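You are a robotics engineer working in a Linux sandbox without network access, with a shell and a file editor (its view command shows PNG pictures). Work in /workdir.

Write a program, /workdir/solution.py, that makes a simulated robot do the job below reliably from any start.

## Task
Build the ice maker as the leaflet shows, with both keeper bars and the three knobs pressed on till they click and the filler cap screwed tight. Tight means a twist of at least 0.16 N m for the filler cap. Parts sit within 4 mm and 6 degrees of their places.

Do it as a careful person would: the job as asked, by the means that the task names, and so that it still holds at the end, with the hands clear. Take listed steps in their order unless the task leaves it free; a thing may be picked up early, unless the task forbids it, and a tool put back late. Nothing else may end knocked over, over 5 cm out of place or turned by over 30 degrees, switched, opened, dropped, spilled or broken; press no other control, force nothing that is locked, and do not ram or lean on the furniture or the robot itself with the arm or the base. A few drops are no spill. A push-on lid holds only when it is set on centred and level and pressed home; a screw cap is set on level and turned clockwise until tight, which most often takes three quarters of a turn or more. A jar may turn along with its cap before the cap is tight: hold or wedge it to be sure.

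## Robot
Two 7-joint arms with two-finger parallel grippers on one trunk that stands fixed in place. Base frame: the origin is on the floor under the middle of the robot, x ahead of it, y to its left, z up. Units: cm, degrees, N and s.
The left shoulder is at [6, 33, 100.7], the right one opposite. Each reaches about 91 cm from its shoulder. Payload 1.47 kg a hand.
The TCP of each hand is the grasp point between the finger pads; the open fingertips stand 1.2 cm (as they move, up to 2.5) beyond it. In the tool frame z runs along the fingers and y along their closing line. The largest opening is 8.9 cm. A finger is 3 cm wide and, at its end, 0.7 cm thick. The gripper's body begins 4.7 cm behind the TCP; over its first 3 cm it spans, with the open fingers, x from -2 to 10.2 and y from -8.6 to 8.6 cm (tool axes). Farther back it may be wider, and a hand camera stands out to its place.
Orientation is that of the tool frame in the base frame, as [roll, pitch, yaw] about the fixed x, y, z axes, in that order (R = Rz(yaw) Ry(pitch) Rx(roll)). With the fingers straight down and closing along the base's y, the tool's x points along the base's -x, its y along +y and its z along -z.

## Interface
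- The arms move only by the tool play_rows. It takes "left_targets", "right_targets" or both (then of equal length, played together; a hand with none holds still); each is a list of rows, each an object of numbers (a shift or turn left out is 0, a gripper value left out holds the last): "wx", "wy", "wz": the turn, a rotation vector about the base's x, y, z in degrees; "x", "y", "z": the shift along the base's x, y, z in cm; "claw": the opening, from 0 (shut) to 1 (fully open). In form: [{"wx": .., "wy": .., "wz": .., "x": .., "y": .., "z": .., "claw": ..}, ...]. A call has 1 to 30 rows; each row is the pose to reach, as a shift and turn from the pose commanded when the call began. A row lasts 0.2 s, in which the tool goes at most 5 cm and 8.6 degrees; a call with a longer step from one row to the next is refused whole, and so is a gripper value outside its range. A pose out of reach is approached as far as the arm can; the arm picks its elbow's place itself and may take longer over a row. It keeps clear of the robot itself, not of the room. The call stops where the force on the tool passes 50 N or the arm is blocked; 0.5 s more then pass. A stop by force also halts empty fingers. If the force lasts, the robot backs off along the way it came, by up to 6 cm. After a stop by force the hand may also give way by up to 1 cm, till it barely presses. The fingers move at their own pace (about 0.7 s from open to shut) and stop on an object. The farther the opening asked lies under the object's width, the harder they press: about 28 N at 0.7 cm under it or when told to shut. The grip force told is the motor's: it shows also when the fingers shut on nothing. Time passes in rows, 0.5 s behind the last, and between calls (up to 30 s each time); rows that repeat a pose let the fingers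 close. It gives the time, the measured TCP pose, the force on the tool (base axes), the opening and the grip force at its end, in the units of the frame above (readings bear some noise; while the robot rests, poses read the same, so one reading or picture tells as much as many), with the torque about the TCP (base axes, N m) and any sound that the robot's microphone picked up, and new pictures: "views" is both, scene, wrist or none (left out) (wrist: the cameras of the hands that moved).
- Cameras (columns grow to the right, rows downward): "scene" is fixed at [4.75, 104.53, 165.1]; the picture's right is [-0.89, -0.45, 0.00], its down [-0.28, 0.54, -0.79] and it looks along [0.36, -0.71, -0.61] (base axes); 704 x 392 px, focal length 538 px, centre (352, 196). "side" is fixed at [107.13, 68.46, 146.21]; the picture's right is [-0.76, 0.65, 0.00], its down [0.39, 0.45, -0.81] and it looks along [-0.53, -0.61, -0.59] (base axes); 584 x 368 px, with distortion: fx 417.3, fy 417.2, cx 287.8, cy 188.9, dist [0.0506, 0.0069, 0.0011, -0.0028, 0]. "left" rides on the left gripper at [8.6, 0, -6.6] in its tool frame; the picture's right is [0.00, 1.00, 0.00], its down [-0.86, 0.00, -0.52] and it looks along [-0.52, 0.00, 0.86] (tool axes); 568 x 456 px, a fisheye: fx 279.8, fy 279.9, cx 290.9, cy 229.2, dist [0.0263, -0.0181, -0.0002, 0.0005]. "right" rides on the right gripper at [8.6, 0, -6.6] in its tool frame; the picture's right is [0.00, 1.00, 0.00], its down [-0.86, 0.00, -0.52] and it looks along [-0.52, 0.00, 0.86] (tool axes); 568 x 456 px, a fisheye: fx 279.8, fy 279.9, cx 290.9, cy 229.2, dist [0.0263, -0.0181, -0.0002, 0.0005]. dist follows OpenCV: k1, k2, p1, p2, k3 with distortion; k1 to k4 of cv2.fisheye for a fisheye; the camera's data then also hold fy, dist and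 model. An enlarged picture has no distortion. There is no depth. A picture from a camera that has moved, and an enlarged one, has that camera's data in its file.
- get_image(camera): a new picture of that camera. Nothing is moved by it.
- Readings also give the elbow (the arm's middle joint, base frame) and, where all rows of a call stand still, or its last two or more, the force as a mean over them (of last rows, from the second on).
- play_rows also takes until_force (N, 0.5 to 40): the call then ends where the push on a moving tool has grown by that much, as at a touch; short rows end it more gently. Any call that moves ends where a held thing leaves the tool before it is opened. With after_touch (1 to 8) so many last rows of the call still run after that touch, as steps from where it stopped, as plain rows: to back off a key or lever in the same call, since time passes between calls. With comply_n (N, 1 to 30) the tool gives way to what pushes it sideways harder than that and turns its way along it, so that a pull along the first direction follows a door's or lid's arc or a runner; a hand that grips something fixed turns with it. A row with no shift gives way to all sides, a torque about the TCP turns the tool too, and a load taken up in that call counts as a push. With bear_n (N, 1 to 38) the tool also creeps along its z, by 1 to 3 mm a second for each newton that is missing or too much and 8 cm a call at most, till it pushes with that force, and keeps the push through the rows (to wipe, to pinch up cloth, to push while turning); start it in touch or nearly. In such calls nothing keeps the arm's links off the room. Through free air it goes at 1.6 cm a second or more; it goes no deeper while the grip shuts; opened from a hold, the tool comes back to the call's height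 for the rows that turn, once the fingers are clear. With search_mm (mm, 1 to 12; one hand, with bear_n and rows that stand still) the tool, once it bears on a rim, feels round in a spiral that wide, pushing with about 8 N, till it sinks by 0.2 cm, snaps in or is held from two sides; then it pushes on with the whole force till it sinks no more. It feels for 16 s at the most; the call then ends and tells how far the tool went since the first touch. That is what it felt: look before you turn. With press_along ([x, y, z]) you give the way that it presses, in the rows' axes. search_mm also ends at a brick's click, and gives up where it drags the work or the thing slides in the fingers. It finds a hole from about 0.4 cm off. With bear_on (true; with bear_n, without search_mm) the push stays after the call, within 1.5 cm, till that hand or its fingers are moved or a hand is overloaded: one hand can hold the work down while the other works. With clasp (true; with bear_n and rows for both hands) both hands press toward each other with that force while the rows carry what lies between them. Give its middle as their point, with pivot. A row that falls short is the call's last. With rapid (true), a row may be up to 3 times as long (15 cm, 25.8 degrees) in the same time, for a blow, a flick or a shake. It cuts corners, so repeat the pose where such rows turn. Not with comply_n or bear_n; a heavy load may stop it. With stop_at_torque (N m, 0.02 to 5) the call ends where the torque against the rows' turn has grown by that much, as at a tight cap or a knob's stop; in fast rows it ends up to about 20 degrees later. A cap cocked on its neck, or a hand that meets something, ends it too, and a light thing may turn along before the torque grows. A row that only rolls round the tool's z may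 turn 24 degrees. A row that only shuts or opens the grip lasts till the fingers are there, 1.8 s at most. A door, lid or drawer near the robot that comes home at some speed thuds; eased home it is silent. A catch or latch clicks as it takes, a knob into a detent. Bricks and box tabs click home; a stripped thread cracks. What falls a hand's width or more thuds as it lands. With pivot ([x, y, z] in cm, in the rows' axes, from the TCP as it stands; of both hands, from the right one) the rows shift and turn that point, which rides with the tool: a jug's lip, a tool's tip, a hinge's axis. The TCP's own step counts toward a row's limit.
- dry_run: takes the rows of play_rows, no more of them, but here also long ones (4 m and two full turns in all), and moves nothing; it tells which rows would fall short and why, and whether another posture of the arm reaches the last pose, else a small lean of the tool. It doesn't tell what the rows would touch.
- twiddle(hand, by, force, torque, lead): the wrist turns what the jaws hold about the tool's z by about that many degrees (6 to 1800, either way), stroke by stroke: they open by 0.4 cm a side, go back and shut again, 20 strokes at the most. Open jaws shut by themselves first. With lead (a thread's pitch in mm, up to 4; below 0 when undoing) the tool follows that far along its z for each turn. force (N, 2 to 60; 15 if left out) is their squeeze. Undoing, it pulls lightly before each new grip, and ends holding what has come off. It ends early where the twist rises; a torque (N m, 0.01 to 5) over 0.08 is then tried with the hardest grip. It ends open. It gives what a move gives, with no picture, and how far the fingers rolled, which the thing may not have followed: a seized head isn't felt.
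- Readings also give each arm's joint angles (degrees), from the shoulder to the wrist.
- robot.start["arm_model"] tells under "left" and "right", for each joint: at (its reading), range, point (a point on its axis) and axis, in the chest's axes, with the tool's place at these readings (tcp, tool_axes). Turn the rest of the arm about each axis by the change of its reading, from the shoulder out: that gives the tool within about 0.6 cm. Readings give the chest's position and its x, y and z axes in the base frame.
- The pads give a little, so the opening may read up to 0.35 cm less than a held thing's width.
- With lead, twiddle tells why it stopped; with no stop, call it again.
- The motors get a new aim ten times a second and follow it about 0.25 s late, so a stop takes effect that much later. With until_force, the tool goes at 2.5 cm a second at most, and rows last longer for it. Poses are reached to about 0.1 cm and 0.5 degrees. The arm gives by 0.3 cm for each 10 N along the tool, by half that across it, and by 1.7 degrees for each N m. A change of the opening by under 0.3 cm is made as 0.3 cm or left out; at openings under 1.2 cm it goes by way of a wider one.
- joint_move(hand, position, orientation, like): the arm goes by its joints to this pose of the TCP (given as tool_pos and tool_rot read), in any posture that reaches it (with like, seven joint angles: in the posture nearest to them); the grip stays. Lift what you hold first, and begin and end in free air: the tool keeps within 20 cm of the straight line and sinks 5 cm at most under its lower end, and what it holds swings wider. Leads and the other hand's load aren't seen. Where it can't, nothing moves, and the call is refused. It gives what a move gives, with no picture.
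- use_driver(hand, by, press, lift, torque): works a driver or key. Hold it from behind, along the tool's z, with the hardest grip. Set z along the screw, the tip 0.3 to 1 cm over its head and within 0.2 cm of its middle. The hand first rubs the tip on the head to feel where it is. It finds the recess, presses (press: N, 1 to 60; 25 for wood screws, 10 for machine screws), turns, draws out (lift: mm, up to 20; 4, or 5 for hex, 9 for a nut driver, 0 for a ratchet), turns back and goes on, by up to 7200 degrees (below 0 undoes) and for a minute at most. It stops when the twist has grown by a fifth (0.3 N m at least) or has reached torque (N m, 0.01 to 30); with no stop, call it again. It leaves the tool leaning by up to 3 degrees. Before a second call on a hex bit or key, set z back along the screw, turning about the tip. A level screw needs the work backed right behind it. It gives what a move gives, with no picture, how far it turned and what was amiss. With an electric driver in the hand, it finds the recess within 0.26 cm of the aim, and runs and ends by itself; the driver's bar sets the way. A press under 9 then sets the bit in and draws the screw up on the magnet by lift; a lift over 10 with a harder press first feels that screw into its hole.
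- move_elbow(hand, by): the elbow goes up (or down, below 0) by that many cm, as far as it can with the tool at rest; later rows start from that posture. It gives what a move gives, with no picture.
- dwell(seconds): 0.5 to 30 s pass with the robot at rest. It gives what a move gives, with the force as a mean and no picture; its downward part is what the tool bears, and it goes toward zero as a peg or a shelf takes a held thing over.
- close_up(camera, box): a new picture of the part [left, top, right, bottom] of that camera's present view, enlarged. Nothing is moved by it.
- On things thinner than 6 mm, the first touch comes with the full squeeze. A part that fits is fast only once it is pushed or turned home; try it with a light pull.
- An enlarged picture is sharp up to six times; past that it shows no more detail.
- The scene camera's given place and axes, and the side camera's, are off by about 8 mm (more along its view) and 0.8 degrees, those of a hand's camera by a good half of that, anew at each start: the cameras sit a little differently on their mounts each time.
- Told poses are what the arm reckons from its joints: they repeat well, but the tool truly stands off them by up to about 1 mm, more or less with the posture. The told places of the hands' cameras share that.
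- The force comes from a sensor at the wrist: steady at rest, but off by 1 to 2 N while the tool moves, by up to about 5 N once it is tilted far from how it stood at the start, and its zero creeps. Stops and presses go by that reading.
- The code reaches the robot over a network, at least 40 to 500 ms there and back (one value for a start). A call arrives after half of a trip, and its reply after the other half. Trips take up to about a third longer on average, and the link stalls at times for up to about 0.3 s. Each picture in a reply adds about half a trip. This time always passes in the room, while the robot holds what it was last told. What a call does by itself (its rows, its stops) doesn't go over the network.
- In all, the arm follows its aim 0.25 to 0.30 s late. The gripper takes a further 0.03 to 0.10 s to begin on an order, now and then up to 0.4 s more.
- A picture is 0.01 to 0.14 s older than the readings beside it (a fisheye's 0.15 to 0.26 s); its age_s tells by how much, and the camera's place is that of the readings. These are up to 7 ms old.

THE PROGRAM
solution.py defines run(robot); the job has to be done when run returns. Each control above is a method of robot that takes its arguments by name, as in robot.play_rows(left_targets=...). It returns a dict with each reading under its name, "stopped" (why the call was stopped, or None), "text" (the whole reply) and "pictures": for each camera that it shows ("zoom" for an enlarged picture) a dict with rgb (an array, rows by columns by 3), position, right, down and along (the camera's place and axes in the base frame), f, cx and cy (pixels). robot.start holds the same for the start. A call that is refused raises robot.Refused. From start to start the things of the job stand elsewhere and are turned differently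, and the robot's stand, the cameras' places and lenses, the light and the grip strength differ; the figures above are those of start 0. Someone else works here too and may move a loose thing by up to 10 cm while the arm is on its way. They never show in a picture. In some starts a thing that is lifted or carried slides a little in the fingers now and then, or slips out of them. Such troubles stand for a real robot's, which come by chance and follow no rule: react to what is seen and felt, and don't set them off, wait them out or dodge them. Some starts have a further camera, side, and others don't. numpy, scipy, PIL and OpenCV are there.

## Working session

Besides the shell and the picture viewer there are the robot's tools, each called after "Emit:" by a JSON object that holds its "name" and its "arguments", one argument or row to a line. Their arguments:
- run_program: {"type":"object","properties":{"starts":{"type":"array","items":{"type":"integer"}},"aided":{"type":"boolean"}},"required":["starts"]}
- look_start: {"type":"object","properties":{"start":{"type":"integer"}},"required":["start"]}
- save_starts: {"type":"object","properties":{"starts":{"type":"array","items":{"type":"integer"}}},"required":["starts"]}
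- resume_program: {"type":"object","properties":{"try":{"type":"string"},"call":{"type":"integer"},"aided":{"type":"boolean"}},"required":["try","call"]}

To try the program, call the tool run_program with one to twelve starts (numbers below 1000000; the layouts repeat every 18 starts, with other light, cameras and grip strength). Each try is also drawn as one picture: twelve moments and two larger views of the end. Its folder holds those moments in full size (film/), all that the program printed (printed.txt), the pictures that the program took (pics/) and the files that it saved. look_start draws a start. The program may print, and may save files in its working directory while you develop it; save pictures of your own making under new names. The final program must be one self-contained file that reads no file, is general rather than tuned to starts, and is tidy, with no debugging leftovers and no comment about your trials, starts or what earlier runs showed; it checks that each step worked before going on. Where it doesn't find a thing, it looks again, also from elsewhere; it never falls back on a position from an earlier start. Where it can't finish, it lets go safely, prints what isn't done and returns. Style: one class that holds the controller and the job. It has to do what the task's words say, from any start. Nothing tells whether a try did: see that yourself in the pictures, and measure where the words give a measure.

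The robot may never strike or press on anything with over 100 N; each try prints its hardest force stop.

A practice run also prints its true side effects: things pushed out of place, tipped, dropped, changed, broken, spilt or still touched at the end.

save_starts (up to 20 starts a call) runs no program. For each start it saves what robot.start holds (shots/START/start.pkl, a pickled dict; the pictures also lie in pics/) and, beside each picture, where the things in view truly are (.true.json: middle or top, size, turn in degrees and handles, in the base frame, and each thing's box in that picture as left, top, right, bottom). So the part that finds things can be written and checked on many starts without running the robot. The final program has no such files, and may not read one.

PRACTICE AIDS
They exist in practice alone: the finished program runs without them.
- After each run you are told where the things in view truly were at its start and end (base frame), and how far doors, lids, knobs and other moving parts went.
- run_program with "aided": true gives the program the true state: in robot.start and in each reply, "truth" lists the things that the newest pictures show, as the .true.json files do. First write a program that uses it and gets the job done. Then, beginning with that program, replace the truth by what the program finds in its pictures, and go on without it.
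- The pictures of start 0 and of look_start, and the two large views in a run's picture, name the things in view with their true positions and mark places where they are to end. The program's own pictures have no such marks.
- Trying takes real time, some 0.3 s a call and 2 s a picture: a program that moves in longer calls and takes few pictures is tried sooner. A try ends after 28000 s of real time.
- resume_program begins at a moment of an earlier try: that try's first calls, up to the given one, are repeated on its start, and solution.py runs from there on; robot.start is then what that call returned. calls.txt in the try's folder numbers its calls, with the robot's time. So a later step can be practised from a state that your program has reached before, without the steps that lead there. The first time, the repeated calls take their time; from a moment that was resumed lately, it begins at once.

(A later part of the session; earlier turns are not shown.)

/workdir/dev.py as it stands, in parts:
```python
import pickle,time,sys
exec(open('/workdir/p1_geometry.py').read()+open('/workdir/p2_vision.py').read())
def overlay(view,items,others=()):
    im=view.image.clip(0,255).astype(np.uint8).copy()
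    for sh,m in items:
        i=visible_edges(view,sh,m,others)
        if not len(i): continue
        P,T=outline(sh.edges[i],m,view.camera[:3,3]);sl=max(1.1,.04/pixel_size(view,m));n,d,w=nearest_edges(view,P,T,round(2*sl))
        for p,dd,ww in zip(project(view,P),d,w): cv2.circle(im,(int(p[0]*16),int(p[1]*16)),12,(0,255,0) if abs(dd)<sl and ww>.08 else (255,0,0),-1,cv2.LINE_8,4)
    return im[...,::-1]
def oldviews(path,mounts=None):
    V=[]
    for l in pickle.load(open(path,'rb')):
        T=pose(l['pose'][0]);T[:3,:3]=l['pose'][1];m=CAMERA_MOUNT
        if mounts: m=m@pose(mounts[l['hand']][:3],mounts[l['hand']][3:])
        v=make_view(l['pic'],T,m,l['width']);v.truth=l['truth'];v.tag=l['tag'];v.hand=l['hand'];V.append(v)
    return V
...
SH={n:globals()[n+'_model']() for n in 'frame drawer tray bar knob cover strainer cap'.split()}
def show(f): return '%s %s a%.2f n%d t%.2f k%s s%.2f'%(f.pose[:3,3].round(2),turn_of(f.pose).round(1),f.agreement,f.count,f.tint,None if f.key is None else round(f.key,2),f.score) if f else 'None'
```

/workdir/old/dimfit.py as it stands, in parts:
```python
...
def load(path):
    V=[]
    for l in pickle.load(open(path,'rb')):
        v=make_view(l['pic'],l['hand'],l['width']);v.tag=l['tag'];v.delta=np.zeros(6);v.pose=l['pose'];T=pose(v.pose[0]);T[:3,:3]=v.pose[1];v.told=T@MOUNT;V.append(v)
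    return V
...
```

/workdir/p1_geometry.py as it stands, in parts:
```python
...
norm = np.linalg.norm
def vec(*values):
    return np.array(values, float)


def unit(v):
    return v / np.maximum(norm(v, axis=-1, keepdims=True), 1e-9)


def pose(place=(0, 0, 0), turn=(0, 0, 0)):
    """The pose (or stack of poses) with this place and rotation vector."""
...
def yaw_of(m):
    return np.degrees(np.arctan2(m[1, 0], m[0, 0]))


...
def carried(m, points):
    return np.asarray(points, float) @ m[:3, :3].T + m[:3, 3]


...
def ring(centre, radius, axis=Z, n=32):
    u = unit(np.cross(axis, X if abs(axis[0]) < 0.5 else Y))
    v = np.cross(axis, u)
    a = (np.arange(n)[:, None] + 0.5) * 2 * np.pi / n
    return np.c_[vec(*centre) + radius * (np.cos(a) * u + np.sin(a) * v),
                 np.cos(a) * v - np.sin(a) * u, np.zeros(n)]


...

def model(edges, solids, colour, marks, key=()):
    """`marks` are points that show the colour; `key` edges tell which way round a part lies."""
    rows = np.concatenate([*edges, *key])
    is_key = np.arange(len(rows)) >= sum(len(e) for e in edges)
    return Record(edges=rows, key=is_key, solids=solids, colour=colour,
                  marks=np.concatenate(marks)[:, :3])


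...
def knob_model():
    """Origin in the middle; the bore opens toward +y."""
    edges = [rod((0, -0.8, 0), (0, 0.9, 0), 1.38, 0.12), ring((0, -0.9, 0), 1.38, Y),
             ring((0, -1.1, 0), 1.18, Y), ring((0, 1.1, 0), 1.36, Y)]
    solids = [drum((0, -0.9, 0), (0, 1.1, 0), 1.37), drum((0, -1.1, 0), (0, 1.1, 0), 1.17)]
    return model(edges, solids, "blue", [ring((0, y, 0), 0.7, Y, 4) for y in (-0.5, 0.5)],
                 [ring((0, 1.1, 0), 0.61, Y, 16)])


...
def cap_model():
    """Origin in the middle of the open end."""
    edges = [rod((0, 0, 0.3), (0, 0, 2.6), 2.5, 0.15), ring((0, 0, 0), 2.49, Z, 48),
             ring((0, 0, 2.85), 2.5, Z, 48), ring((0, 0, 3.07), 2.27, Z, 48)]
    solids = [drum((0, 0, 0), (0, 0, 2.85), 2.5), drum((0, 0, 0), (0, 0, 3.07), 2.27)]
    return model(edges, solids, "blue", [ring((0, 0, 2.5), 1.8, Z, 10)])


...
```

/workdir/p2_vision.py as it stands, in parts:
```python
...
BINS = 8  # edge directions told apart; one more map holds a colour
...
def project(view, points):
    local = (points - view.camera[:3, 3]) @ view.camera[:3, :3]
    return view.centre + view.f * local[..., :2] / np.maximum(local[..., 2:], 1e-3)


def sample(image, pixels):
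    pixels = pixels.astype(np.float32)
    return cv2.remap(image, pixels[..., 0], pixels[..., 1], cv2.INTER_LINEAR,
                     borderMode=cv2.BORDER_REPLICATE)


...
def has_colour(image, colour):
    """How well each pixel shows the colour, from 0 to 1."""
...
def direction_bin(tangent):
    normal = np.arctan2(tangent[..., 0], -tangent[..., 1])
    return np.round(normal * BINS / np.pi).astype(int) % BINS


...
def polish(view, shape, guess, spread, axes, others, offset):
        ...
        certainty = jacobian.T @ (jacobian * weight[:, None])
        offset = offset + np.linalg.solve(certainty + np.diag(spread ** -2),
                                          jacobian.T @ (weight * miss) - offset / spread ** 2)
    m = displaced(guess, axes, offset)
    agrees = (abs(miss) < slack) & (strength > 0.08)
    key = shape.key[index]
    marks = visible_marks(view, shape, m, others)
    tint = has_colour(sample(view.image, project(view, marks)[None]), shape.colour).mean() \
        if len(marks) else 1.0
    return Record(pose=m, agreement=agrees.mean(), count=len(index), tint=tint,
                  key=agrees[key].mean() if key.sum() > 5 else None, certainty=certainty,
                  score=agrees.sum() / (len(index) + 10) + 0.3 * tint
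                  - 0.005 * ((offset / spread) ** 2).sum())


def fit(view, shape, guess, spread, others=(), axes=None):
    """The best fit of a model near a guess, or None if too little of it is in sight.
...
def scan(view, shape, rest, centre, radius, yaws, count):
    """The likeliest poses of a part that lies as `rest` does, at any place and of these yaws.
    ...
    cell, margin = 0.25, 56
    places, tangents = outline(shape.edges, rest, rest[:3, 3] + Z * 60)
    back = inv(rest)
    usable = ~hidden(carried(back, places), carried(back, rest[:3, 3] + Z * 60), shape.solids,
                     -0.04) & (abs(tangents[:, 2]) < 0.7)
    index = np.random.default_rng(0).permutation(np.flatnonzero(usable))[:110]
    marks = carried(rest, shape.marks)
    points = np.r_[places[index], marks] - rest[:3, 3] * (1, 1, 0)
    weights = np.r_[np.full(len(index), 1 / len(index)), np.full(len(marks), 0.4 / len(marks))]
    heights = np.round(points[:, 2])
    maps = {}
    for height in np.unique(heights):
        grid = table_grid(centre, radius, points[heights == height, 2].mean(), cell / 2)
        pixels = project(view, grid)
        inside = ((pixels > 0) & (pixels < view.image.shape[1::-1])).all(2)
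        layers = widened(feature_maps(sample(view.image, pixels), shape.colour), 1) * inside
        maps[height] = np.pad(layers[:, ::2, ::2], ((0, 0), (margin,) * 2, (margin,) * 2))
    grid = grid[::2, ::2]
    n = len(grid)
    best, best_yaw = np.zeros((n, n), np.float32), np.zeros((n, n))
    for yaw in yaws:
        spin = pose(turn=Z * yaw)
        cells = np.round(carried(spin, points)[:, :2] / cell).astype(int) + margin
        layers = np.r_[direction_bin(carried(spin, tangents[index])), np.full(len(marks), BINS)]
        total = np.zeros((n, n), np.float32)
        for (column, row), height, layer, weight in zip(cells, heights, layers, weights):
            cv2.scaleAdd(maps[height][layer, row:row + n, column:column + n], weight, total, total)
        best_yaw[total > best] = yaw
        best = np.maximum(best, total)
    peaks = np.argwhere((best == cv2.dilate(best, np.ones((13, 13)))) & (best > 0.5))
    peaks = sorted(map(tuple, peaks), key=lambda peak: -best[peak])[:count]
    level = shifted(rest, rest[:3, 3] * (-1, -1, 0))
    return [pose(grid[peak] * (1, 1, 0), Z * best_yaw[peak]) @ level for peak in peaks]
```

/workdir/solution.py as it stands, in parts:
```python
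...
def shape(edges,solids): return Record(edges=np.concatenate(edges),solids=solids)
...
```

```bash
cd /workdir; cat solution.py | tail -40; cat tl.py sheet.py; ls old; ls shots | head -30; python - <<'E'
import pickle
d=pickle.load(open('shots/0/start.pkl','rb'))
print(d.keys())
print({k:(v if k not in('rgb',) else v.shape) for k,v in d['pictures']['left'].items()})
E
```

```text
        for reach in reaches:
            H=np.diag(1/vec(*sig)**2);b=-H@np.r_[m[:3,3]-m0[:3,3],rotvec(m@inv(m0))];good=[]
            for v in views:
                eye=v.cam[:3,3];i=visible(v,sh,m,others);P,T=surface(sh.edges[i],m,eye);uv,nn,d,w=match(v,P,T,reach)
                G=np.stack([((project(v,P+1e-4*e)-uv)*nn).sum(1)/1e-4 for e in np.eye(3)],1);good+=list((abs(d)<1.2)&(w>.1))
                w=w/(1+(d/(.2*reach+.2))**2);J=np.c_[G,np.radians(np.cross(P-m[:3,3],G))];H+=J.T@(J*w[:,None]);b+=J.T@(w*d)
            x=np.linalg.solve(H,b);p=m[:3,3]+x[:3];m=pose(w=x[3:])@m;m[:3,3]=p
        if quiet: return np.mean(good),m
        print('FIT',tag,m[:3,3].round(3),rotvec(m).round(2),'moved',(m[:3,3]-m0[:3,3]).round(3),rotvec(m@inv(m0)).round(2),'good %.2f of %d'%(np.mean(good),len(good)))
        s.n=getattr(s,'n',0)+1;cv2.imwrite('fit%02d_%s.png'%(s.n,tag),overlay(views[0],[(sh,m)])[...,::-1])
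        return m
FRAME=frame(mouth=.68);TRAY=tray(rim=2.18,wall=.15,by=4.9,axis=1.75,short=6.93,fw=.16,div=2.61,dw=.12,dz=2.06,sz=2.16);BAR=bar();KNOB=knob(r=1.37,bore=.61,g=.02)
CAP=cap(top=3.03,f=.23,g=.01);STRAINER=strainer(r=1.96,fl=.19,rb=1.4);COVER=cover(deck=2.06,ro=2.09,ri=1.66,top=3.93);DRAWER=drawer(top=4.38,bx=9.93,kx=2.46,ky=7.96,f=.1)
def start1(robot):
    c=Ctl(robot)
    for h,m in {'left':vec(0.022,0.148,-0.414,0.045,0.345,-0.224),'right':vec(0.17,0.118,0.067,0.345,0.073,-0.244)}.items(): c.mount[h]=MOUNT@pose(m[:3],m[3:])
    return c
def tru(c,name,near=None):
    T=[t for t in (c.robot.get_image(camera='side').get('truth') or []) if name in t['name']]
    if near is not None: T.sort(key=lambda t:np.linalg.norm(vec(*t['centre'])[:len(near)]-near))
    print('TRUTH',[(t['name'],t['centre'],t['yaw'],t['tilt']) for t in T]);return T
FREE=(1,1,1,5,5,5)

def multi(c,v,sh,m,tag,others=(),r=.35,sig=(1,1,.05,.2,.2,5)):
    best=max((c.refine([v],sh,moved(m,(a,b,0)),sig=sig,others=others,quiet=True) for a in (-r,0,r) for b in (-r,0,r)),key=lambda x:x[0])[1]
    return c.refine([v],sh,best,sig=sig,reaches=(3,2),others=others,tag=tag)
def merge(items):
    E=[];S=[]
    for sh,m in items:
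        e=sh.edges.copy();e[:,:3]=apply(m,e[:,:3]);e[:,3:6]=e[:,3:6]@m[:3,:3].T;E.append(e)
        for s in sh.solids: n=s[:,:3]@m[:3,:3].T;S.append(np.c_[n,s[:,3]+n@m[:3,3]])
    return shape(E,S)
def run(robot):
    c=Ctl(robot);c.say=lambda *a:None
    def above(h,x,y,lean=22,z=118):
        t=upright((0,0,0),180,lean);t[:3,3]=vec(x,y,z)-(t@MOUNT)[:3,3];return t
    c.swing('right',above('right',59,-22));c.look('right',vec(55,-22,75),27,'r')
    c.swing('left',above('left',59,38));c.look('left',vec(55,38,75),27,'l')
    c.swing('left',above('left',59,10));c.look('left',vec(55,8,75),27,'m')
    c.save()
import pickle,sys
L=pickle.load(open(sys.argv[1]+'/log.pkl','rb'))
for l in L:
    print(l['pose'][0].round(1),[(t['name'][-6:],t.get('centre'),t.get('yaw'),t.get('tilt')) for t in (l['truth'] or []) if any(k in t['name'] for k in sys.argv[2:])])
import sys
from PIL import Image, ImageDraw
def sheet(files,out,cols=3,scale=1.0,labels=None):
    ims=[Image.open(f).convert('RGB') if isinstance(f,str) else Image.fromarray(f) for f in files]
    ims=[i.resize((int(i.width*scale),int(i.height*scale)),Image.LANCZOS) for i in ims]
    w=max(i.width for i in ims);h=max(i.height for i in ims)
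    rows=(len(ims)+cols-1)//cols
    S=Image.new('RGB',(w*cols,h*rows))
    d=ImageDraw.Draw(S)
    for k,i in enumerate(ims):
        S.paste(i,((k%cols)*w,(k//cols)*h))
        l=labels[k] if labels else (files[k][-28:] if isinstance(files[k],str) else str(k))
        d.text(((k%cols)*w+3,(k//cols)*h+3),l,fill=(255,255,0))
    S.save(out)
if __name__=='__main__':
    sheet(sys.argv[4:],sys.argv[1],int(sys.argv[2]),float(sys.argv[3]))
ba.py
ctl.py
dimfit.py
e1.py
e10.py
e11.py
e2.py
e3.py
e4.py
e5.py
e6.py
e7.py
e8.py
e9.py
eng.py
f1.py
f2.py
f3.py
lib0.py
lib1.py
mk.sh
models.py
0
1
10
11
12
13
14
15
16
17
2
3
4
5
6
7
8
9
dict_keys(['stopped', 'text', 't', 'left_tool_pos', 'left_tool_rot', 'left_contact_force', 'left_torque', 'left_gripper_width', 'left_grasp_force', 'left_joint angles', 'left_elbow', 'right_tool_pos', 'right_tool_rot', 'right_contact_force', 'right_torque', 'right_gripper_width', 'right_grasp_force', 'right_joint angles', 'right_elbow', 'chest position', 'chest axes', 'pictures', 'arm_model'])
{'position': array([ 30.  ,   6.25, 119.29]), 'right': array([-2.2e-03,  1.0e+00,  9.0e-04]), 'down': array([0.8564, 0.0015, 0.5164]), 'along': array([ 0.5164,  0.0019, -0.8564]), 'f': 279.8, 'cx': 290.9, 'cy': 229.2, 'fy': 279.9, 'dist': array([ 0.0263, -0.0181, -0.0002,  0.0005]), 'model': 'fisheye', 'age_s': 0.204, 'rgb': (456, 568, 3)}
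```

View /workdir/v/s0.png

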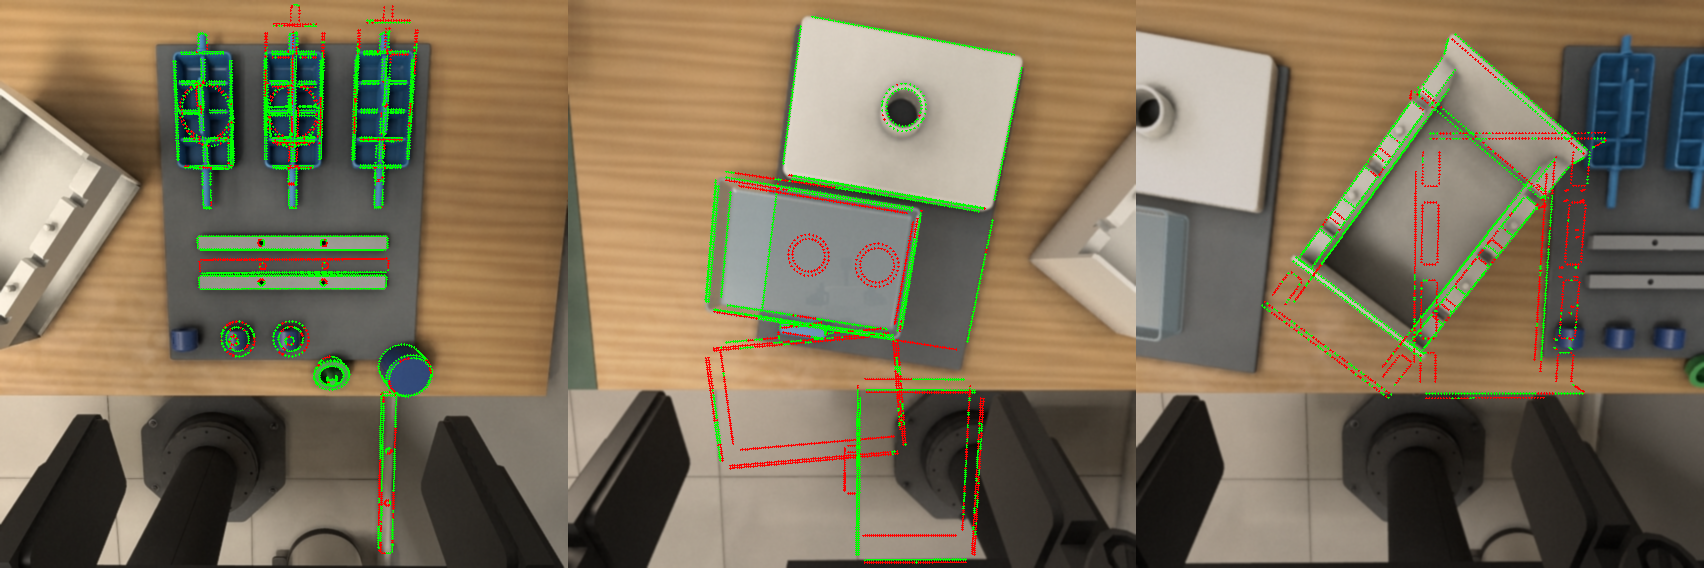

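```bash
cd /workdir; python - <<'E'
s=open('p1_geometry.py').read()
s=s.replace('''def model(edges, solids, colour, marks, key=()):
    """`marks` are points that show the colour; `key` edges tell which way round a part lies."""
    rows = np.concatenate([*edges, *key])
    is_key = np.arange(len(rows)) >= sum(len(e) for e in edges)
    return Record(edges=rows, key=is_key, solids=solids, colour=colour,
                  marks=np.concatenate(marks)[:, :3])
''','''def model(edges, solids, colour, marks, key=(), halo=0.0):
    """`marks` are points that show the colour, and `halo` is a distance from the middle at which
    it does not show. `key` edges tell which way round a part lies."""
    rows = np.concatenate([*edges, *key])
    is_key = np.arange(len(rows)) >= sum(len(e) for e in edges)
    return Record(edges=rows, key=is_key, solids=solids, colour=colour, halo=halo,
                  marks=np.concatenate(marks)[:, :3])
''')
s=s.replace('''                 [ring((0, 1.1, 0), 0.61, Y, 16)])''','''                 [ring((0, 1.1, 0), 0.61, Y, 16)], halo=2.2)''')
s=s.replace('''[ring((0, 0, 2.5), 1.8, Z, 10)])''','''[ring((0, 0, 2.5), 1.8, Z, 10)], halo=3.6)''')
open('p1_geometry.py','w').write(s)
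s=open('p2_vision.py').read()
s=s.replace('''    weights = np.r_[np.full(len(index), 1 / len(index)), np.full(len(marks), 0.4 / len(marks))]
    heights''','''    weights = np.r_[np.full(len(index), 1 / len(index)), np.full(len(marks), 0.4 / len(marks))]
    if shape.halo:
        points = np.r_[points, ring(points[len(index):].mean(0), shape.halo, Z, 12)[:, :3]]
        weights = np.r_[weights, np.full(12, -0.05)]
    heights''')
s=s.replace('''np.r_[direction_bin(carried(spin, tangents[index])), np.full(len(marks), BINS)]''','''np.r_[direction_bin(carried(spin, tangents[index])),
                       np.full(len(points) - len(index), BINS)]''')
s=s.replace('''        if len(marks) else 1.0
''','''        if len(marks) else 1.0
    if shape.halo:
        middle = carried(m, shape.marks.mean(0))
        halo = project(view, ring(middle, shape.halo, unit(eye - middle), 12)[:, :3])
        tint -= has_colour(sample(view.image, halo[None]), shape.colour).mean()
''')
open('p2_vision.py','w').write(s)
E
cat > t1.py <<'E'
from dev import *
cfg=dict(frame=(2,74,range(0,180,3),1),drawer=(1,74.6,range(0,360,3),1),cover=(1,74.7,range(0,180,3),1),tray=(0,74.7,range(0,360,4),3),bar=(0,74.7,range(0,180,3),2),knob=(0,76.1,range(0,360,15),3),strainer=(0,74.6,[0],1),cap=(0,74.6,[0],1))
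only=[a for a in sys.argv[1:] if not a.isdigit()]
for s in map(int,[a for a in sys.argv[1:] if a.isdigit()]):
    V=oldviews(f'runs/013_start{s}/log.pkl');print('START',s,[round(v.faint,4) for v in V]);ims=[[],[],[]]
    for n,(k,z,yaws,cnt) in cfg.items():
        if only and n not in only: continue
        v=V[k];t=time.time();C=scan(v,SH[n],pose((0,0,z)),vec(58,(-22,38,8)[k]),32,yaws,cnt+2);t1=time.time()
        T=[x for x in v.truth if n in x['name']];out=[]
        for c in C:
            tilt=8 if n in('cap','strainer') else 1
            f=fit(v,SH[n],c,(.3,.3,.4,tilt,tilt,8 if n=='knob' else 2))
            if not f: continue
            d=min([(norm(vec(*x['centre'][:2])-f.pose[:2,3]).round(1),round((yaw_of(f.pose)-x['yaw']+180)%360-180)) for x in T] or [(99,0)])
            out.append('%s%.2f/%.2f/%s'%('*' if d[0]<1.8 else '',f.agreement,f.tint,'-' if f.key is None else '%.1f'%f.key)+('(%d)'%d[1] if d[0]<1.8 and n in('drawer','tray','knob') else ''))
            if d[0]<1.8: ims[k].append((SH[n],f.pose))
        print('  ',n,' '.join(out))
    cv2.imwrite(f'v/s{s}.png',np.hstack([overlay(v,i) for v,i in zip(V,ims)]))
E
python t1.py 0 2 3 4 5 6 7 8 9 10 11 12
```

```text
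START 0 [0.006, 0.006, 0.006]
   frame *0.91/1.00/- 0.66/0.89/- 0.28/0.99/-
   drawer *0.70/1.00/0.5(-1) 0.24/1.00/0.7 0.54/0.00/0.0
   cover *0.99/1.00/1.0 0.68/1.00/0.0 0.69/1.00/0.0
   tray *0.93/1.00/1.0(0) *0.96/1.00/0.9(0) *0.98/1.00/1.0(0) 0.56/1.00/0.6 0.70/1.00/0.7
   bar *0.96/1.00/0.5 *0.96/1.00/0.5 0.63/1.00/0.4 *0.48/1.00/0.2
   knob *0.81/0.78/-(-178) *0.69/0.76/0.6(-80) *0.73/1.00/-(88) 0.82/0.50/- 0.85/0.50/-
   strainer *0.96/1.00/1.0 0.68/0.00/0.6 0.67/0.00/0.6
   cap *0.91/1.00/- 0.63/0.67/- 0.59/0.67/-
START 2 [np.float32(0.0111), 0.006, np.float32(0.0065)]
   frame *0.69/1.00/- 0.64/0.89/- 0.32/1.00/-
   drawer *0.95/1.00/0.9(0) 0.33/1.00/0.8 0.42/0.00/0.5
   cover *0.71/1.00/0.5 0.75/1.00/0.0 0.55/1.00/0.1
   tray *0.81/1.00/1.0(-1) *0.77/1.00/0.9(-1) *0.88/1.00/0.9(-1) 0.60/1.00/0.7 0.56/1.00/0.6
   bar *0.96/1.00/0.5 *0.93/1.00/0.4 0.90/1.00/0.4 0.40/1.00/0.4
   knob *0.78/0.94/0.6(-89) *0.79/0.97/-(179) *0.76/0.97/-(-179) 0.88/0.50/- 0.86/0.47/-
   strainer *0.98/1.00/1.0 0.64/0.00/0.9 0.67/0.00/0.6
   cap *0.82/1.00/- 0.54/0.00/- 0.59/0.67/-
START 3 [np.float32(0.01), 0.006, 0.006]
   frame *0.87/1.00/- 0.60/1.00/- 0.60/1.00/-
   drawer *0.79/0.96/0.6(-1) 0.46/0.00/0.0 0.22/1.00/0.6
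   cover *0.92/1.00/0.4 0.83/1.00/0.0 0.52/1.00/0.0
   tray *0.88/1.00/0.9(0) *0.76/1.00/0.9(0) *0.82/1.00/0.9(0) *0.61/0.98/0.8(-180) *0.73/0.99/0.9(-180)
   bar *0.95/1.00/0.5 *0.71/1.00/0.6 0.78/0.89/0.3 0.58/1.00/0.1
   knob *0.91/0.74/0.6(-1) *0.70/0.86/0.4(-2) *0.82/0.96/1.0(90) 0.86/0.50/- 0.80/0.50/1.0
   strainer *0.97/1.00/0.9 0.67/0.00/0.8 0.53/0.00/0.6
   cap *0.84/1.00/- 0.55/-0.08/- 0.61/0.58/-
START 4 [0.006, 0.006, 0.006]
   frame *0.94/1.00/- 0.51/1.00/- 0.64/0.88/-
   drawer *0.84/0.00/0.9(0) 0.51/0.00/0.0 0.46/0.00/0.2
   cover *0.99/1.00/0.9 0.69/1.00/0.0 0.65/1.00/0.0
   tray *0.84/1.00/0.9(-1) *0.95/1.00/0.9(-1) *0.93/1.00/0.7(0) 0.62/1.00/0.7 0.56/1.00/0.2
   bar *0.96/1.00/0.6 *0.94/1.00/0.7 0.68/1.00/0.6 0.39/1.00/0.6
   knob *0.80/0.57/-(85) *0.62/1.00/-(91) *0.68/0.96/-(96) 0.80/0.50/- 0.76/0.50/-
   strainer *1.00/1.00/1.0 0.44/0.00/0.5 0.53/0.00/0.5
   cap *0.77/1.00/- 0.53/-0.06/- 0.62/0.67/-
START 5 [0.006, 0.006, 0.006]
   frame *0.95/1.00/- 0.56/1.00/- 0.64/1.00/-
   drawer *0.93/1.00/0.9(0) 0.44/0.42/0.6 0.43/0.00/0.2
   cover *0.99/1.00/0.9 0.85/1.00/0.1 0.53/1.00/0.1
   tray *0.57/1.00/0.8(0) *0.55/1.00/0.6(0) *0.68/1.00/1.0(0) *0.48/1.00/0.6(-179) 0.49/1.00/0.5
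   bar *0.79/1.00/0.4 *0.88/1.00/0.5 0.63/1.00/0.6 0.49/1.00/0.3
   knob *0.74/1.00/0.4(-82) *0.79/1.00/-(97) *0.75/1.00/-(173) 0.79/0.48/- 0.69/0.47/-
   strainer *0.86/1.00/1.0 0.54/0.00/0.6 0.60/0.00/0.7
   cap *0.81/1.00/- 0.46/-0.00/- 0.43/0.40/-
START 6 [0.006, 0.006, np.float32(0.0082)]
   frame *0.94/1.00/- 0.62/1.00/- 0.36/0.93/-
   drawer *0.93/1.00/0.9(0) 0.33/0.83/0.6 0.31/1.00/0.6
   cover *0.81/1.00/0.9 0.76/1.00/0.2 0.62/1.00/0.1
   tray *0.71/1.00/1.0(0) *0.74/1.00/0.9(0) *0.81/1.00/0.7(1) 0.57/1.00/0.6 0.58/1.00/0.7
   bar *0.91/1.00/0.4 *0.95/1.00/0.5 0.71/0.89/0.4 0.70/0.89/0.5
   knob *0.72/0.96/-(88) *0.72/0.93/-(85) *0.73/0.86/0.4(-82) 0.91/0.50/- 0.79/0.50/-
   strainer *0.94/1.00/0.9 0.50/0.00/0.6 0.52/0.00/0.5
   cap *0.78/1.00/- 0.62/0.67/- 0.46/-0.08/-
START 7 [np.float32(0.0106), 0.006, 0.006]
   frame 0.40/1.00/- *0.95/1.00/- 0.23/1.00/-
   drawer *0.99/1.00/0.8(0) 0.39/1.00/0.7 0.44/1.00/0.9
   cover *1.00/1.00/1.0 0.78/1.00/0.0 0.67/1.00/0.3
   tray *0.67/1.00/1.0(-1) *0.66/1.00/1.0(-1) *0.72/1.00/1.0(0) 0.49/1.00/0.7 0.50/1.00/0.7
   bar *0.94/1.00/0.3 *0.94/1.00/0.3 0.72/1.00/0.4 0.78/0.89/0.5
   knob *0.73/0.98/-(83) *0.65/0.96/0.4(84) *0.69/0.95/0.5(-91) 0.69/0.50/- 0.81/0.50/-
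   strainer *0.83/1.00/0.7 0.57/0.00/0.6 0.47/0.00/0.6
   cap *0.75/1.00/- 0.48/0.00/- 0.57/0.62/-
START 8 [np.float32(0.0099), 0.006, np.float32(0.0076)]
   frame *0.95/1.00/- 0.64/1.00/- 0.65/1.00/-
   drawer *0.81/1.00/0.7(0) 0.30/0.97/0.7 0.29/1.00/0.4
   cover *0.99/1.00/1.0 0.60/1.00/0.1 0.53/1.00/0.1
   tray *0.84/1.00/1.0(0) *0.70/1.00/0.9(-1) 0.80/1.00/0.7 0.46/1.00/0.3 0.47/1.00/0.6
   bar *0.94/1.00/0.3 *0.93/1.00/0.2 0.59/1.00/0.6 0.60/1.00/0.5
   knob *0.77/0.94/0.4(-81) *0.78/1.00/-(88) *0.75/0.96/0.7(-93) 0.87/0.42/- 0.82/0.45/-
   strainer *0.95/1.00/0.9 0.61/0.00/0.6 0.57/0.00/0.3
   cap *0.76/1.00/- 0.57/0.00/- 0.62/0.66/-
START 9 [0.006, 0.006, 0.006]
   frame *0.88/1.00/- 0.59/0.89/- 0.36/0.67/-
   drawer *0.74/1.00/1.0(1) 0.32/1.00/0.8 0.54/0.00/0.0
   cover *0.98/1.00/1.0 0.60/1.00/0.0 0.47/1.00/0.0
   tray *0.93/1.00/0.8(1) *0.91/1.00/0.8(0) *0.96/1.00/0.8(0) 0.63/1.00/0.7 0.52/1.00/0.7
   bar *0.98/1.00/0.8 *0.99/1.00/0.9 0.62/1.00/0.7 *0.41/1.00/0.1
   knob *0.67/0.98/-(87) *0.71/1.00/0.6(-84) *0.72/0.91/0.7(-91) 0.77/0.48/0.3 0.75/0.46/-
   strainer *1.00/1.00/1.0 0.68/0.00/0.6 0.59/0.00/0.7
   cap *0.74/1.00/- 0.47/-0.04/- 0.62/0.64/-
START 10 [np.float32(0.0111), 0.006, np.float32(0.0062)]
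   frame *0.75/1.00/- 0.53/0.89/- 0.45/0.72/-
   drawer *0.95/1.00/1.0(0) 0.32/1.00/0.8 0.37/0.88/0.8
   cover *1.00/1.00/1.0 0.71/1.00/0.1 0.46/1.00/0.3
   tray *0.87/1.00/0.9(0) *0.80/1.00/1.0(0) *0.94/1.00/0.7(0) 0.56/1.00/0.5 0.52/1.00/0.7
   bar *0.96/1.00/0.5 *0.97/1.00/0.6 0.57/1.00/0.2 0.74/0.89/0.5
   knob *0.72/0.95/-(84) *0.70/1.00/-(88) *0.74/0.94/-(79) 0.89/0.50/- 0.71/0.50/0.5
   strainer *1.00/1.00/1.0 0.57/0.00/0.6 0.60/0.00/0.6
   cap *0.72/1.00/- 0.51/-0.08/- 0.61/0.42/-
START 11 [np.float32(0.0122), 0.006, 0.006]
   frame *0.91/1.00/- 0.58/0.93/- 0.58/1.00/-
   drawer *0.76/1.00/0.7(0) 0.55/0.88/0.7 0.56/0.00/0.6
   cover *0.91/1.00/0.9 0.51/1.00/0.0 0.60/1.00/0.1
   tray *0.85/1.00/0.9(0) *0.76/1.00/0.8(0) *0.79/1.00/0.9(0) 0.45/1.00/0.6 0.62/1.00/0.6
   bar *0.94/1.00/0.3 *0.92/1.00/0.1 0.84/1.00/0.5 0.54/1.00/0.0
   knob *0.91/0.97/1.0(90) *0.70/0.98/-(83) *0.85/1.00/-(86) 0.82/0.46/- 0.86/0.47/-
   strainer *0.97/1.00/0.9 0.66/0.00/0.8 0.54/0.00/0.6
   cap *0.73/1.00/- 0.56/-0.08/- 0.56/0.41/-
START 12 [0.006, 0.006, 0.006]
   frame *0.98/1.00/- 0.71/1.00/- 0.70/0.81/-
   drawer *0.91/1.00/1.0(0) 0.41/1.00/0.6 0.27/1.00/0.5
   cover *1.00/1.00/1.0 0.56/1.00/0.1 0.67/1.00/0.2
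   tray *0.87/1.00/0.8(-1) *0.92/1.00/1.0(-1) *0.86/1.00/0.9(-1) *0.62/1.00/0.8(180) *0.55/1.00/0.7(179)
   bar *0.75/1.00/1.0 *0.80/1.00/0.8 0.59/1.00/0.2 0.56/0.89/0.7
   knob *0.89/1.00/0.7(-3) *0.90/1.00/0.8(-3) *0.95/1.00/0.8(-1) 0.91/0.50/- 0.85/0.50/-
   strainer *0.94/1.00/0.9 0.53/0.00/0.3 0.65/0.00/0.6
   cap 0.68/0.50/- 0.61/0.53/- 0.46/0.38/-
```

```bash
cd /workdir; python - <<'E'
import cv2,numpy as np
a=[cv2.imread(f'v/s{s}.png') for s in (2,5,12)]
cv2.imwrite('v/x.png',np.vstack([x[:470] for x in a]))
E
```

```text
(no output)
```

View /workdir/v/x.png

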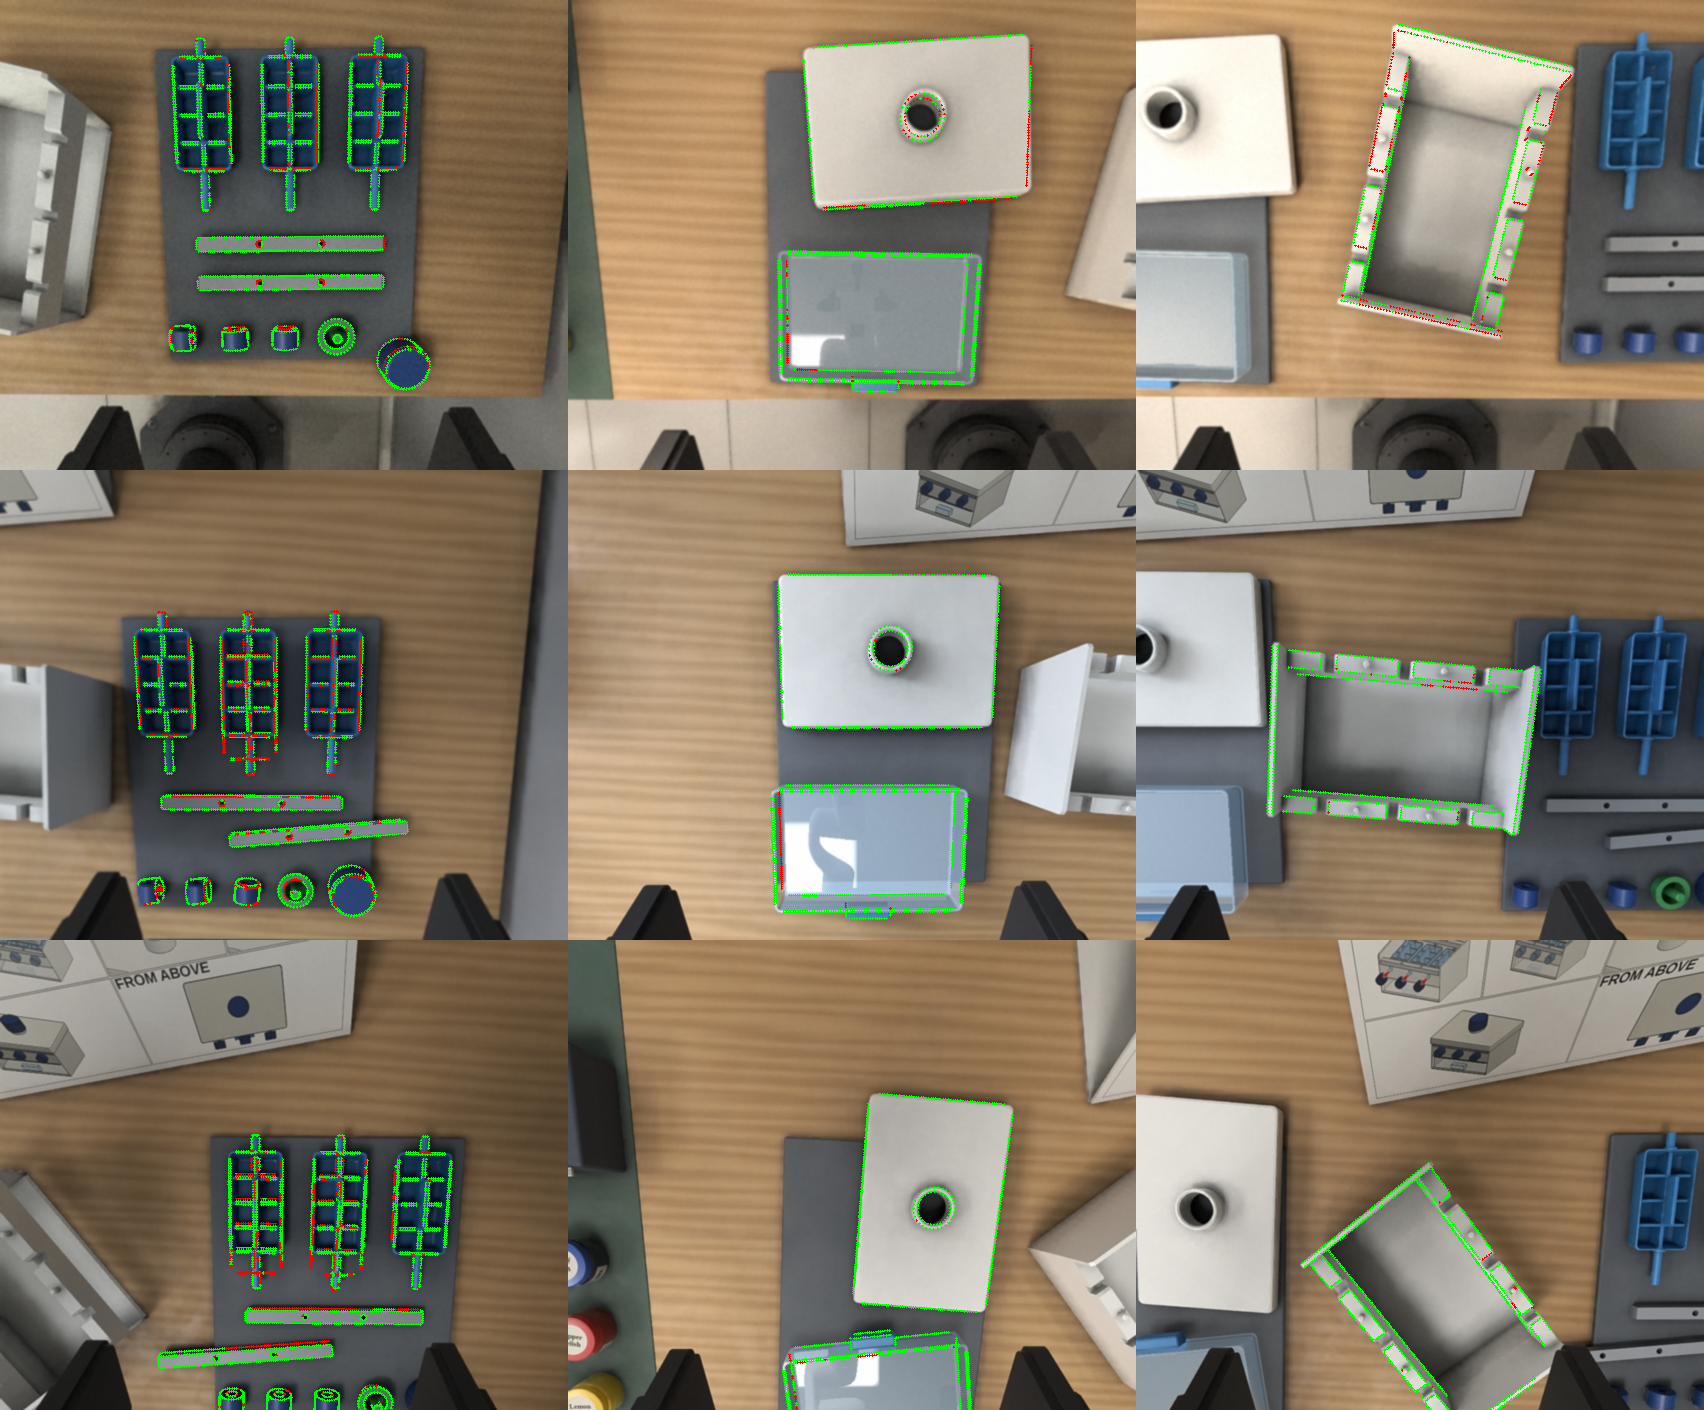

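```bash
cd /workdir; ls shots/0 shots/0/pics; python - <<'E'
import json,glob,numpy as np
for s in range(18):
    T={}
    for f in glob.glob(f'shots/{s}/**/*.true.json',recursive=True):
        d=json.load(open(f))
        d=d if isinstance(d,list) else d.get('things',d)
        for t in d: T[t['name']+str(np.round(t.get('centre',t.get('top',[0,0]))[:2]))]=t
    if s==0: print([ (t['name'],list(t.keys())) for t in T.values()][:3],[t['name'] for t in T.values()])
    def g(k): return ' '.join('(%.0f,%.0f,%.0f)'%(*t['centre'][:2],t['yaw']) for t in T.values() if k in t['name'] and 'centre' in t)
    print(s,'F',g('frame'),'D',g('drawer'),'C',g('cover'),'B',g('bar'),'K',g('knob')[:14],'bd',g('board'))
E
```

```text
shots/0:
pics
start.pkl

shots/0/pics:
000_left.json
000_left.png
000_left.true.json
000_right.json
000_right.png
000_right.true.json
000_scene.json
000_scene.png
000_scene.true.json
000_side.json
000_side.png
000_side.true.json
[('ice maker frame', ['name', 'centre', 'size', 'yaw', 'tilt', 'foot_top_z', 'box']), ('ice drawer', ['name', 'centre', 'size', 'yaw', 'tilt', 'foot_top_z', 'box']), ('ice tray', ['name', 'centre', 'size', 'yaw', 'tilt', 'foot_top_z', 'box'])] ['ice maker frame', 'ice drawer', 'ice tray', 'ice tray', 'ice tray', 'ice maker cover', 'water strainer', 'keeper bar', 'keeper bar', 'twist knob', 'twist knob', 'twist knob', 'filler cap']
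0 F (64,5,-37) D (58,41,-98) C (73,32,-99) B (62,-23,-90) (57,-23,-90) K (51,-11,-90) ( bd 
1 F (51,11,-25) D (41,44,98) C (60,36,-95) B (47,-18,-90) (42,-18,-90) K (36,-6,-90) (3 bd (50,-18,-90) (51,36,-95)
2 F (65,6,-12) D (54,36,-91) C (74,32,94) B (62,-23,-89) (58,-23,-89) K (51,-11,-89) ( bd 
3 F (55,5,-1) D (47,34,-93) C (65,33,-93) B (52,-23,-90) (47,-23,-90) K (41,-11,-90) ( bd (55,-23,-90)
4 F (65,16,-4) D (51,44,-100) C (69,41,-100) B (57,-18,-90) (53,-9,-94) K (46,-6,-90) (4 bd (60,-18,-90)
5 F (59,9,85) D (46,36,-90) C (68,34,-90) B (52,-18,-90) (48,-26,-85) K (41,-6,-90) (4 bd (55,-18,-90)
6 F (63,10,-18) D (53,41,-91) C (71,41,-91) B (57,-18,-87) (52,-19,-87) K (46,-7,-87) (4 bd (60,-18,-87)
7 F (72,3,-37) D (55,30,-87) C (73,31,-87) B (61,-28,-86) (57,-29,-86) K (50,-17,-86) ( bd (64,-28,-86) (64,30,-87)
8 F (61,10,94) D (53,41,175) C (72,38,-95) B (57,-18,-90) (52,-18,-90) K (46,-6,-90) (4 bd (60,-18,-90)
9 F (68,13,-48) D (56,43,80) C (76,41,-93) B (61,-18,-90) (56,-18,-90) K (50,-6,-90) (5 bd (64,-18,-90)
10 F (67,12,-85) D (54,42,83) C (75,37,-89) B (60,-18,-87) (56,-19,-87) K (49,-7,-87) (5 bd (64,-18,-87)
11 F (71,7,96) D (53,25,-91) C (74,35,-90) B (60,-23,-88) (56,-23,-88) K (49,-12,-88) ( bd (63,-23,-88)
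12 F (50,6,38) D (37,35,96) C (59,30,-5) B (47,-28,-90) (42,-18,95) K (36,-16,-90) ( bd (50,-28,-90) (49,34,-93)
13 F (47,5,-154) D (39,40,-109) C (60,32,-93) B (47,-23,-90) (42,-30,86) K (36,-11,-90) ( bd (50,-23,-90) (52,32,-93)
14 F (54,11,-101) D (37,49,-111) C (61,41,-91) B (50,-18,-90) (45,-18,-90) K (39,-6,-90) (3 bd (53,-18,-90)
15 F (56,13,90) D (37,46,82) C (62,39,83) B (47,-18,-87) (42,-11,92) K (36,-7,-87) (3 bd (50,-18,-87)
16 F (54,6,-130) D (42,33,-89) C (60,33,-89) B (47,-23,-90) (42,-23,-90) K (36,-11,-90) ( bd (50,-23,-90) (51,33,-89)
17 F (59,6,-19) D (52,39,-104) C (70,34,-104) B (57,-23,-90) (52,-23,-90) K (46,-11,-90) ( bd (60,-23,-90)
```

```bash
cd /workdir; grep -h -i "heard\|stopped\|search" runs/0{07,08,09,10,11}*/printed.txt | sed 's/.* t [0-9.]* //' | sort | uniq -c | sort -rn | head -24 | cut -c1-420; grep -n "35)" old/e*.py | head; tail -32 old/e9.py | cut -c1-260
```

```text
      9 ['heard: snap']
      4 ["stopped in row 8 (right hand): the force on the tool changed by as much as was asked; the commanded pose now lies on the row's line, as far along as the tool got"]
      3 ["stopped in row 9 (right hand): the force on the tool changed by as much as was asked; the commanded pose now lies on the row's line, as far along as the tool got"]
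      3 ["stopped in row 5 (left hand): the force on the tool changed by as much as was asked; the commanded pose now lies on the row's line, as far along as the tool got"]
      2 ["stopped in row 13 (right hand): the force on the tool changed by as much as was asked; the commanded pose now lies on the row's line, as far along as the tool got"]
      1 stopped: the twist at the wrist rose to the torque asked for
      1 ['the right tool went since the first touch: [0.32, -0.27, -0.55]']
      1 ['fingers rolled: 291.0', 'strokes: 4', 'stopped: the twist at the wrist rose to the torque asked for']
      1 ["stopped in row 7 (left hand): the force on the tool changed by as much as was asked; the commanded pose now lies on the row's line, as far along as the tool got"]
      1 ["stopped in row 3 (right hand): the force on the tool changed by as much as was asked; the commanded pose now lies on the row's line, as far along as the tool got"]
      1 ["stopped in row 12 (right hand): the force on the tool changed by as much as was asked; the commanded pose now lies on the row's line, as far along as the tool got"]
      1 ["stopped in row 12 (left hand): the force on the tool changed by as much as was asked; the commanded pose now lies on the row's line, as far along as the tool got"]
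      1 ["stopped in row 11 (right hand): the force on the tool changed by as much as was asked; the commanded pose now lies on the row's line, as far along as the tool got"]
old/e5.py:36:    P=lambda y:F2@upright((0,y-2.1,3.3),270,35)
old/e6.py:4:    P=lambda y:F@upright((0,y-2.1,3.3),270,35)
old/e8.py:42:        for n in (12,20,28,35):
old/e9.py:4:    A=[(FRAME,np.eye(4))]+[(TRAY,pose((x,0,6.55))) for x in (-6.6,0,6.6)]+[(BAR,pose((0,y,9.2))) for y in (-6.3,6.3)]+[(KNOB,pose((x,-8.7,8.35))) for x in (-6.6,0,6.6)]
    c.slide(h,F@pose((0,0,4))@S@inv(held));c.slide(h,F@pose((0,-6,7))@S@inv(held))
    v=c.look(h,apply(c.tool(h)@held,(0,5,2)),10);C=c.refine([v],COVER,c.tool(h)@held,sig=(.1,.2,.2,2,1,2),tag='heldcover');held=inv(c.tool(h))@C;print(held[:3,3],rotvec(held))
    v=c.look(h,apply(F,(0,5,10)),13);F=multi(c,v,merge(A),F,'asm',others=[(COVER,C)])
    c.slide(h,F@pose((0,0,2.8))@S@inv(held));c.slide(h,F@pose((0,0,-.6))@S@inv(held),step=.3,until_force=5);print('cover rel',(inv(F)@c.tool(h)@held)[:3,3])
    c.slide(h,hold=6,bear_n=10,tag='bear');print('cover rel',(inv(F)@c.tool(h)@held)[:3,3])
    c.grip(h,6.5);c.shift(h,Z*12);c.swing(h,upright((45,40,104),180));tru(c,'cover');tru(c,'frame')
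    h='right'
    T=pose((36.5,-23,74.8));G=upright((0,0,4.3),180)
    c.slide(h,moved(T@G,Z*6));c.grip(h,3);v=c.look(h,apply(T,(0,0,2)),4);T=c.refine([v],STRAINER,T,sig=(1,1,.3,5,5,.01),tag='strainer')
    c.slide(h,T@G,step=.5,until_force=5);c.grip(h,0);held=inv(c.tool(h))@T;c.shift(h,Z*17)
    C=F@S
    c.slide(h,C@pose((-4,0,7))@inv(held))
    v=c.look(h,apply(c.tool(h)@held,(0,0,1.5)),3.5);T=c.refine([v],STRAINER,c.tool(h)@held,sig=(.2,.05,.2,1,5,.01),tag='heldstrainer');held=inv(c.tool(h))@T
    v=c.look(h,apply(C,(0,0,3)),12);C=multi(c,v,COVER,C,'cover',sig=(1,1,.3,1,1,3),others=[(STRAINER,T)]);print('cover rel',(inv(F)@C)[:3,3])
    c.slide(h,C@pose((0,0,5))@inv(held));c.slide(h,C@pose((0,0,1.5))@inv(held),step=.3,until_force=3);print('strainer rel',(inv(C)@c.tool(h)@held)[:3,3])
    c.grip(h,3);c.shift(h,Z*6);v=c.look(h,apply(C,(0,0,4)),4);T=c.refine([v],STRAINER,C@pose((0,0,2.4)),sig=(.3,.3,.3,5,5,.01),others=[(COVER,C)],tag='strainer');print('strainer rel',(inv(C)@T)[:3,3]);tru(c,'strainer')
    K=pose((35,-29.8,74.8));G=upright((0,0,2.9),180)
    c.slide(h,moved(K@G,Z*20));c.slide(h,moved(K@G,Z*7));c.grip(h,7.5);v=c.look(h,apply(K,(0,0,2)),5);K=c.refine([v],CAP,K,sig=(1,1,.3,5,5,.01),tag='cap')
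    c.slide(h,K@G,step=.5,until_force=5);c.grip(h,0);held=inv(c.tool(h))@K;c.shift(h,Z*18)
    R=pose(w=Z*100)
    c.slide(h,C@R@pose((-5,0,8))@inv(held))
    v=c.look(h,apply(c.tool(h)@held,(0,0,1.5)),4);K=c.refine([v],CAP,c.tool(h)@held,sig=(.1,.1,.2,2,2,.01),tag='heldcap');held=inv(c.tool(h))@K;print(held[:3,3],rotvec(held))
    v=c.look(h,apply(C,(0,0,3)),12);C=multi(c,v,COVER,C,'cover',sig=(1,1,.3,1,1,3),others=[(CAP,K)])
    c.slide(h,C@R@pose((0,0,6))@inv(held));c.slide(h,C@R@pose((0,0,2))@inv(held),step=.3,until_force=4);print('cap rel',(inv(C)@c.tool(h)@held)[:3,3]);tru(c,'cap')
    print('MARK',C.round(4).tolist())
    for k in range(5):
        c.state=robot.play_rows(right_targets=[{'wz':-8.*(i+1)} for i in range(6)]+[{'wz':-48.}]*2,bear_n=10,stop_at_torque=.25);c.say(h,'turn %s'%c.state['right_joint angles'][6]);print('cap rel',(inv(C)@c.tool(h)@held)[:3,3])
        if c.state['stopped']: break
    tru(c,'cap');tru(c,'cover')
    c.state=robot.twiddle(hand=h,by=400,force=25,torque=.25,lead=3);c.say(h,'twiddle');print(c.state['text'][-400:])
    tru(c,'cap');tru(c,'cover');tru(c,'frame')
    c.save()
```

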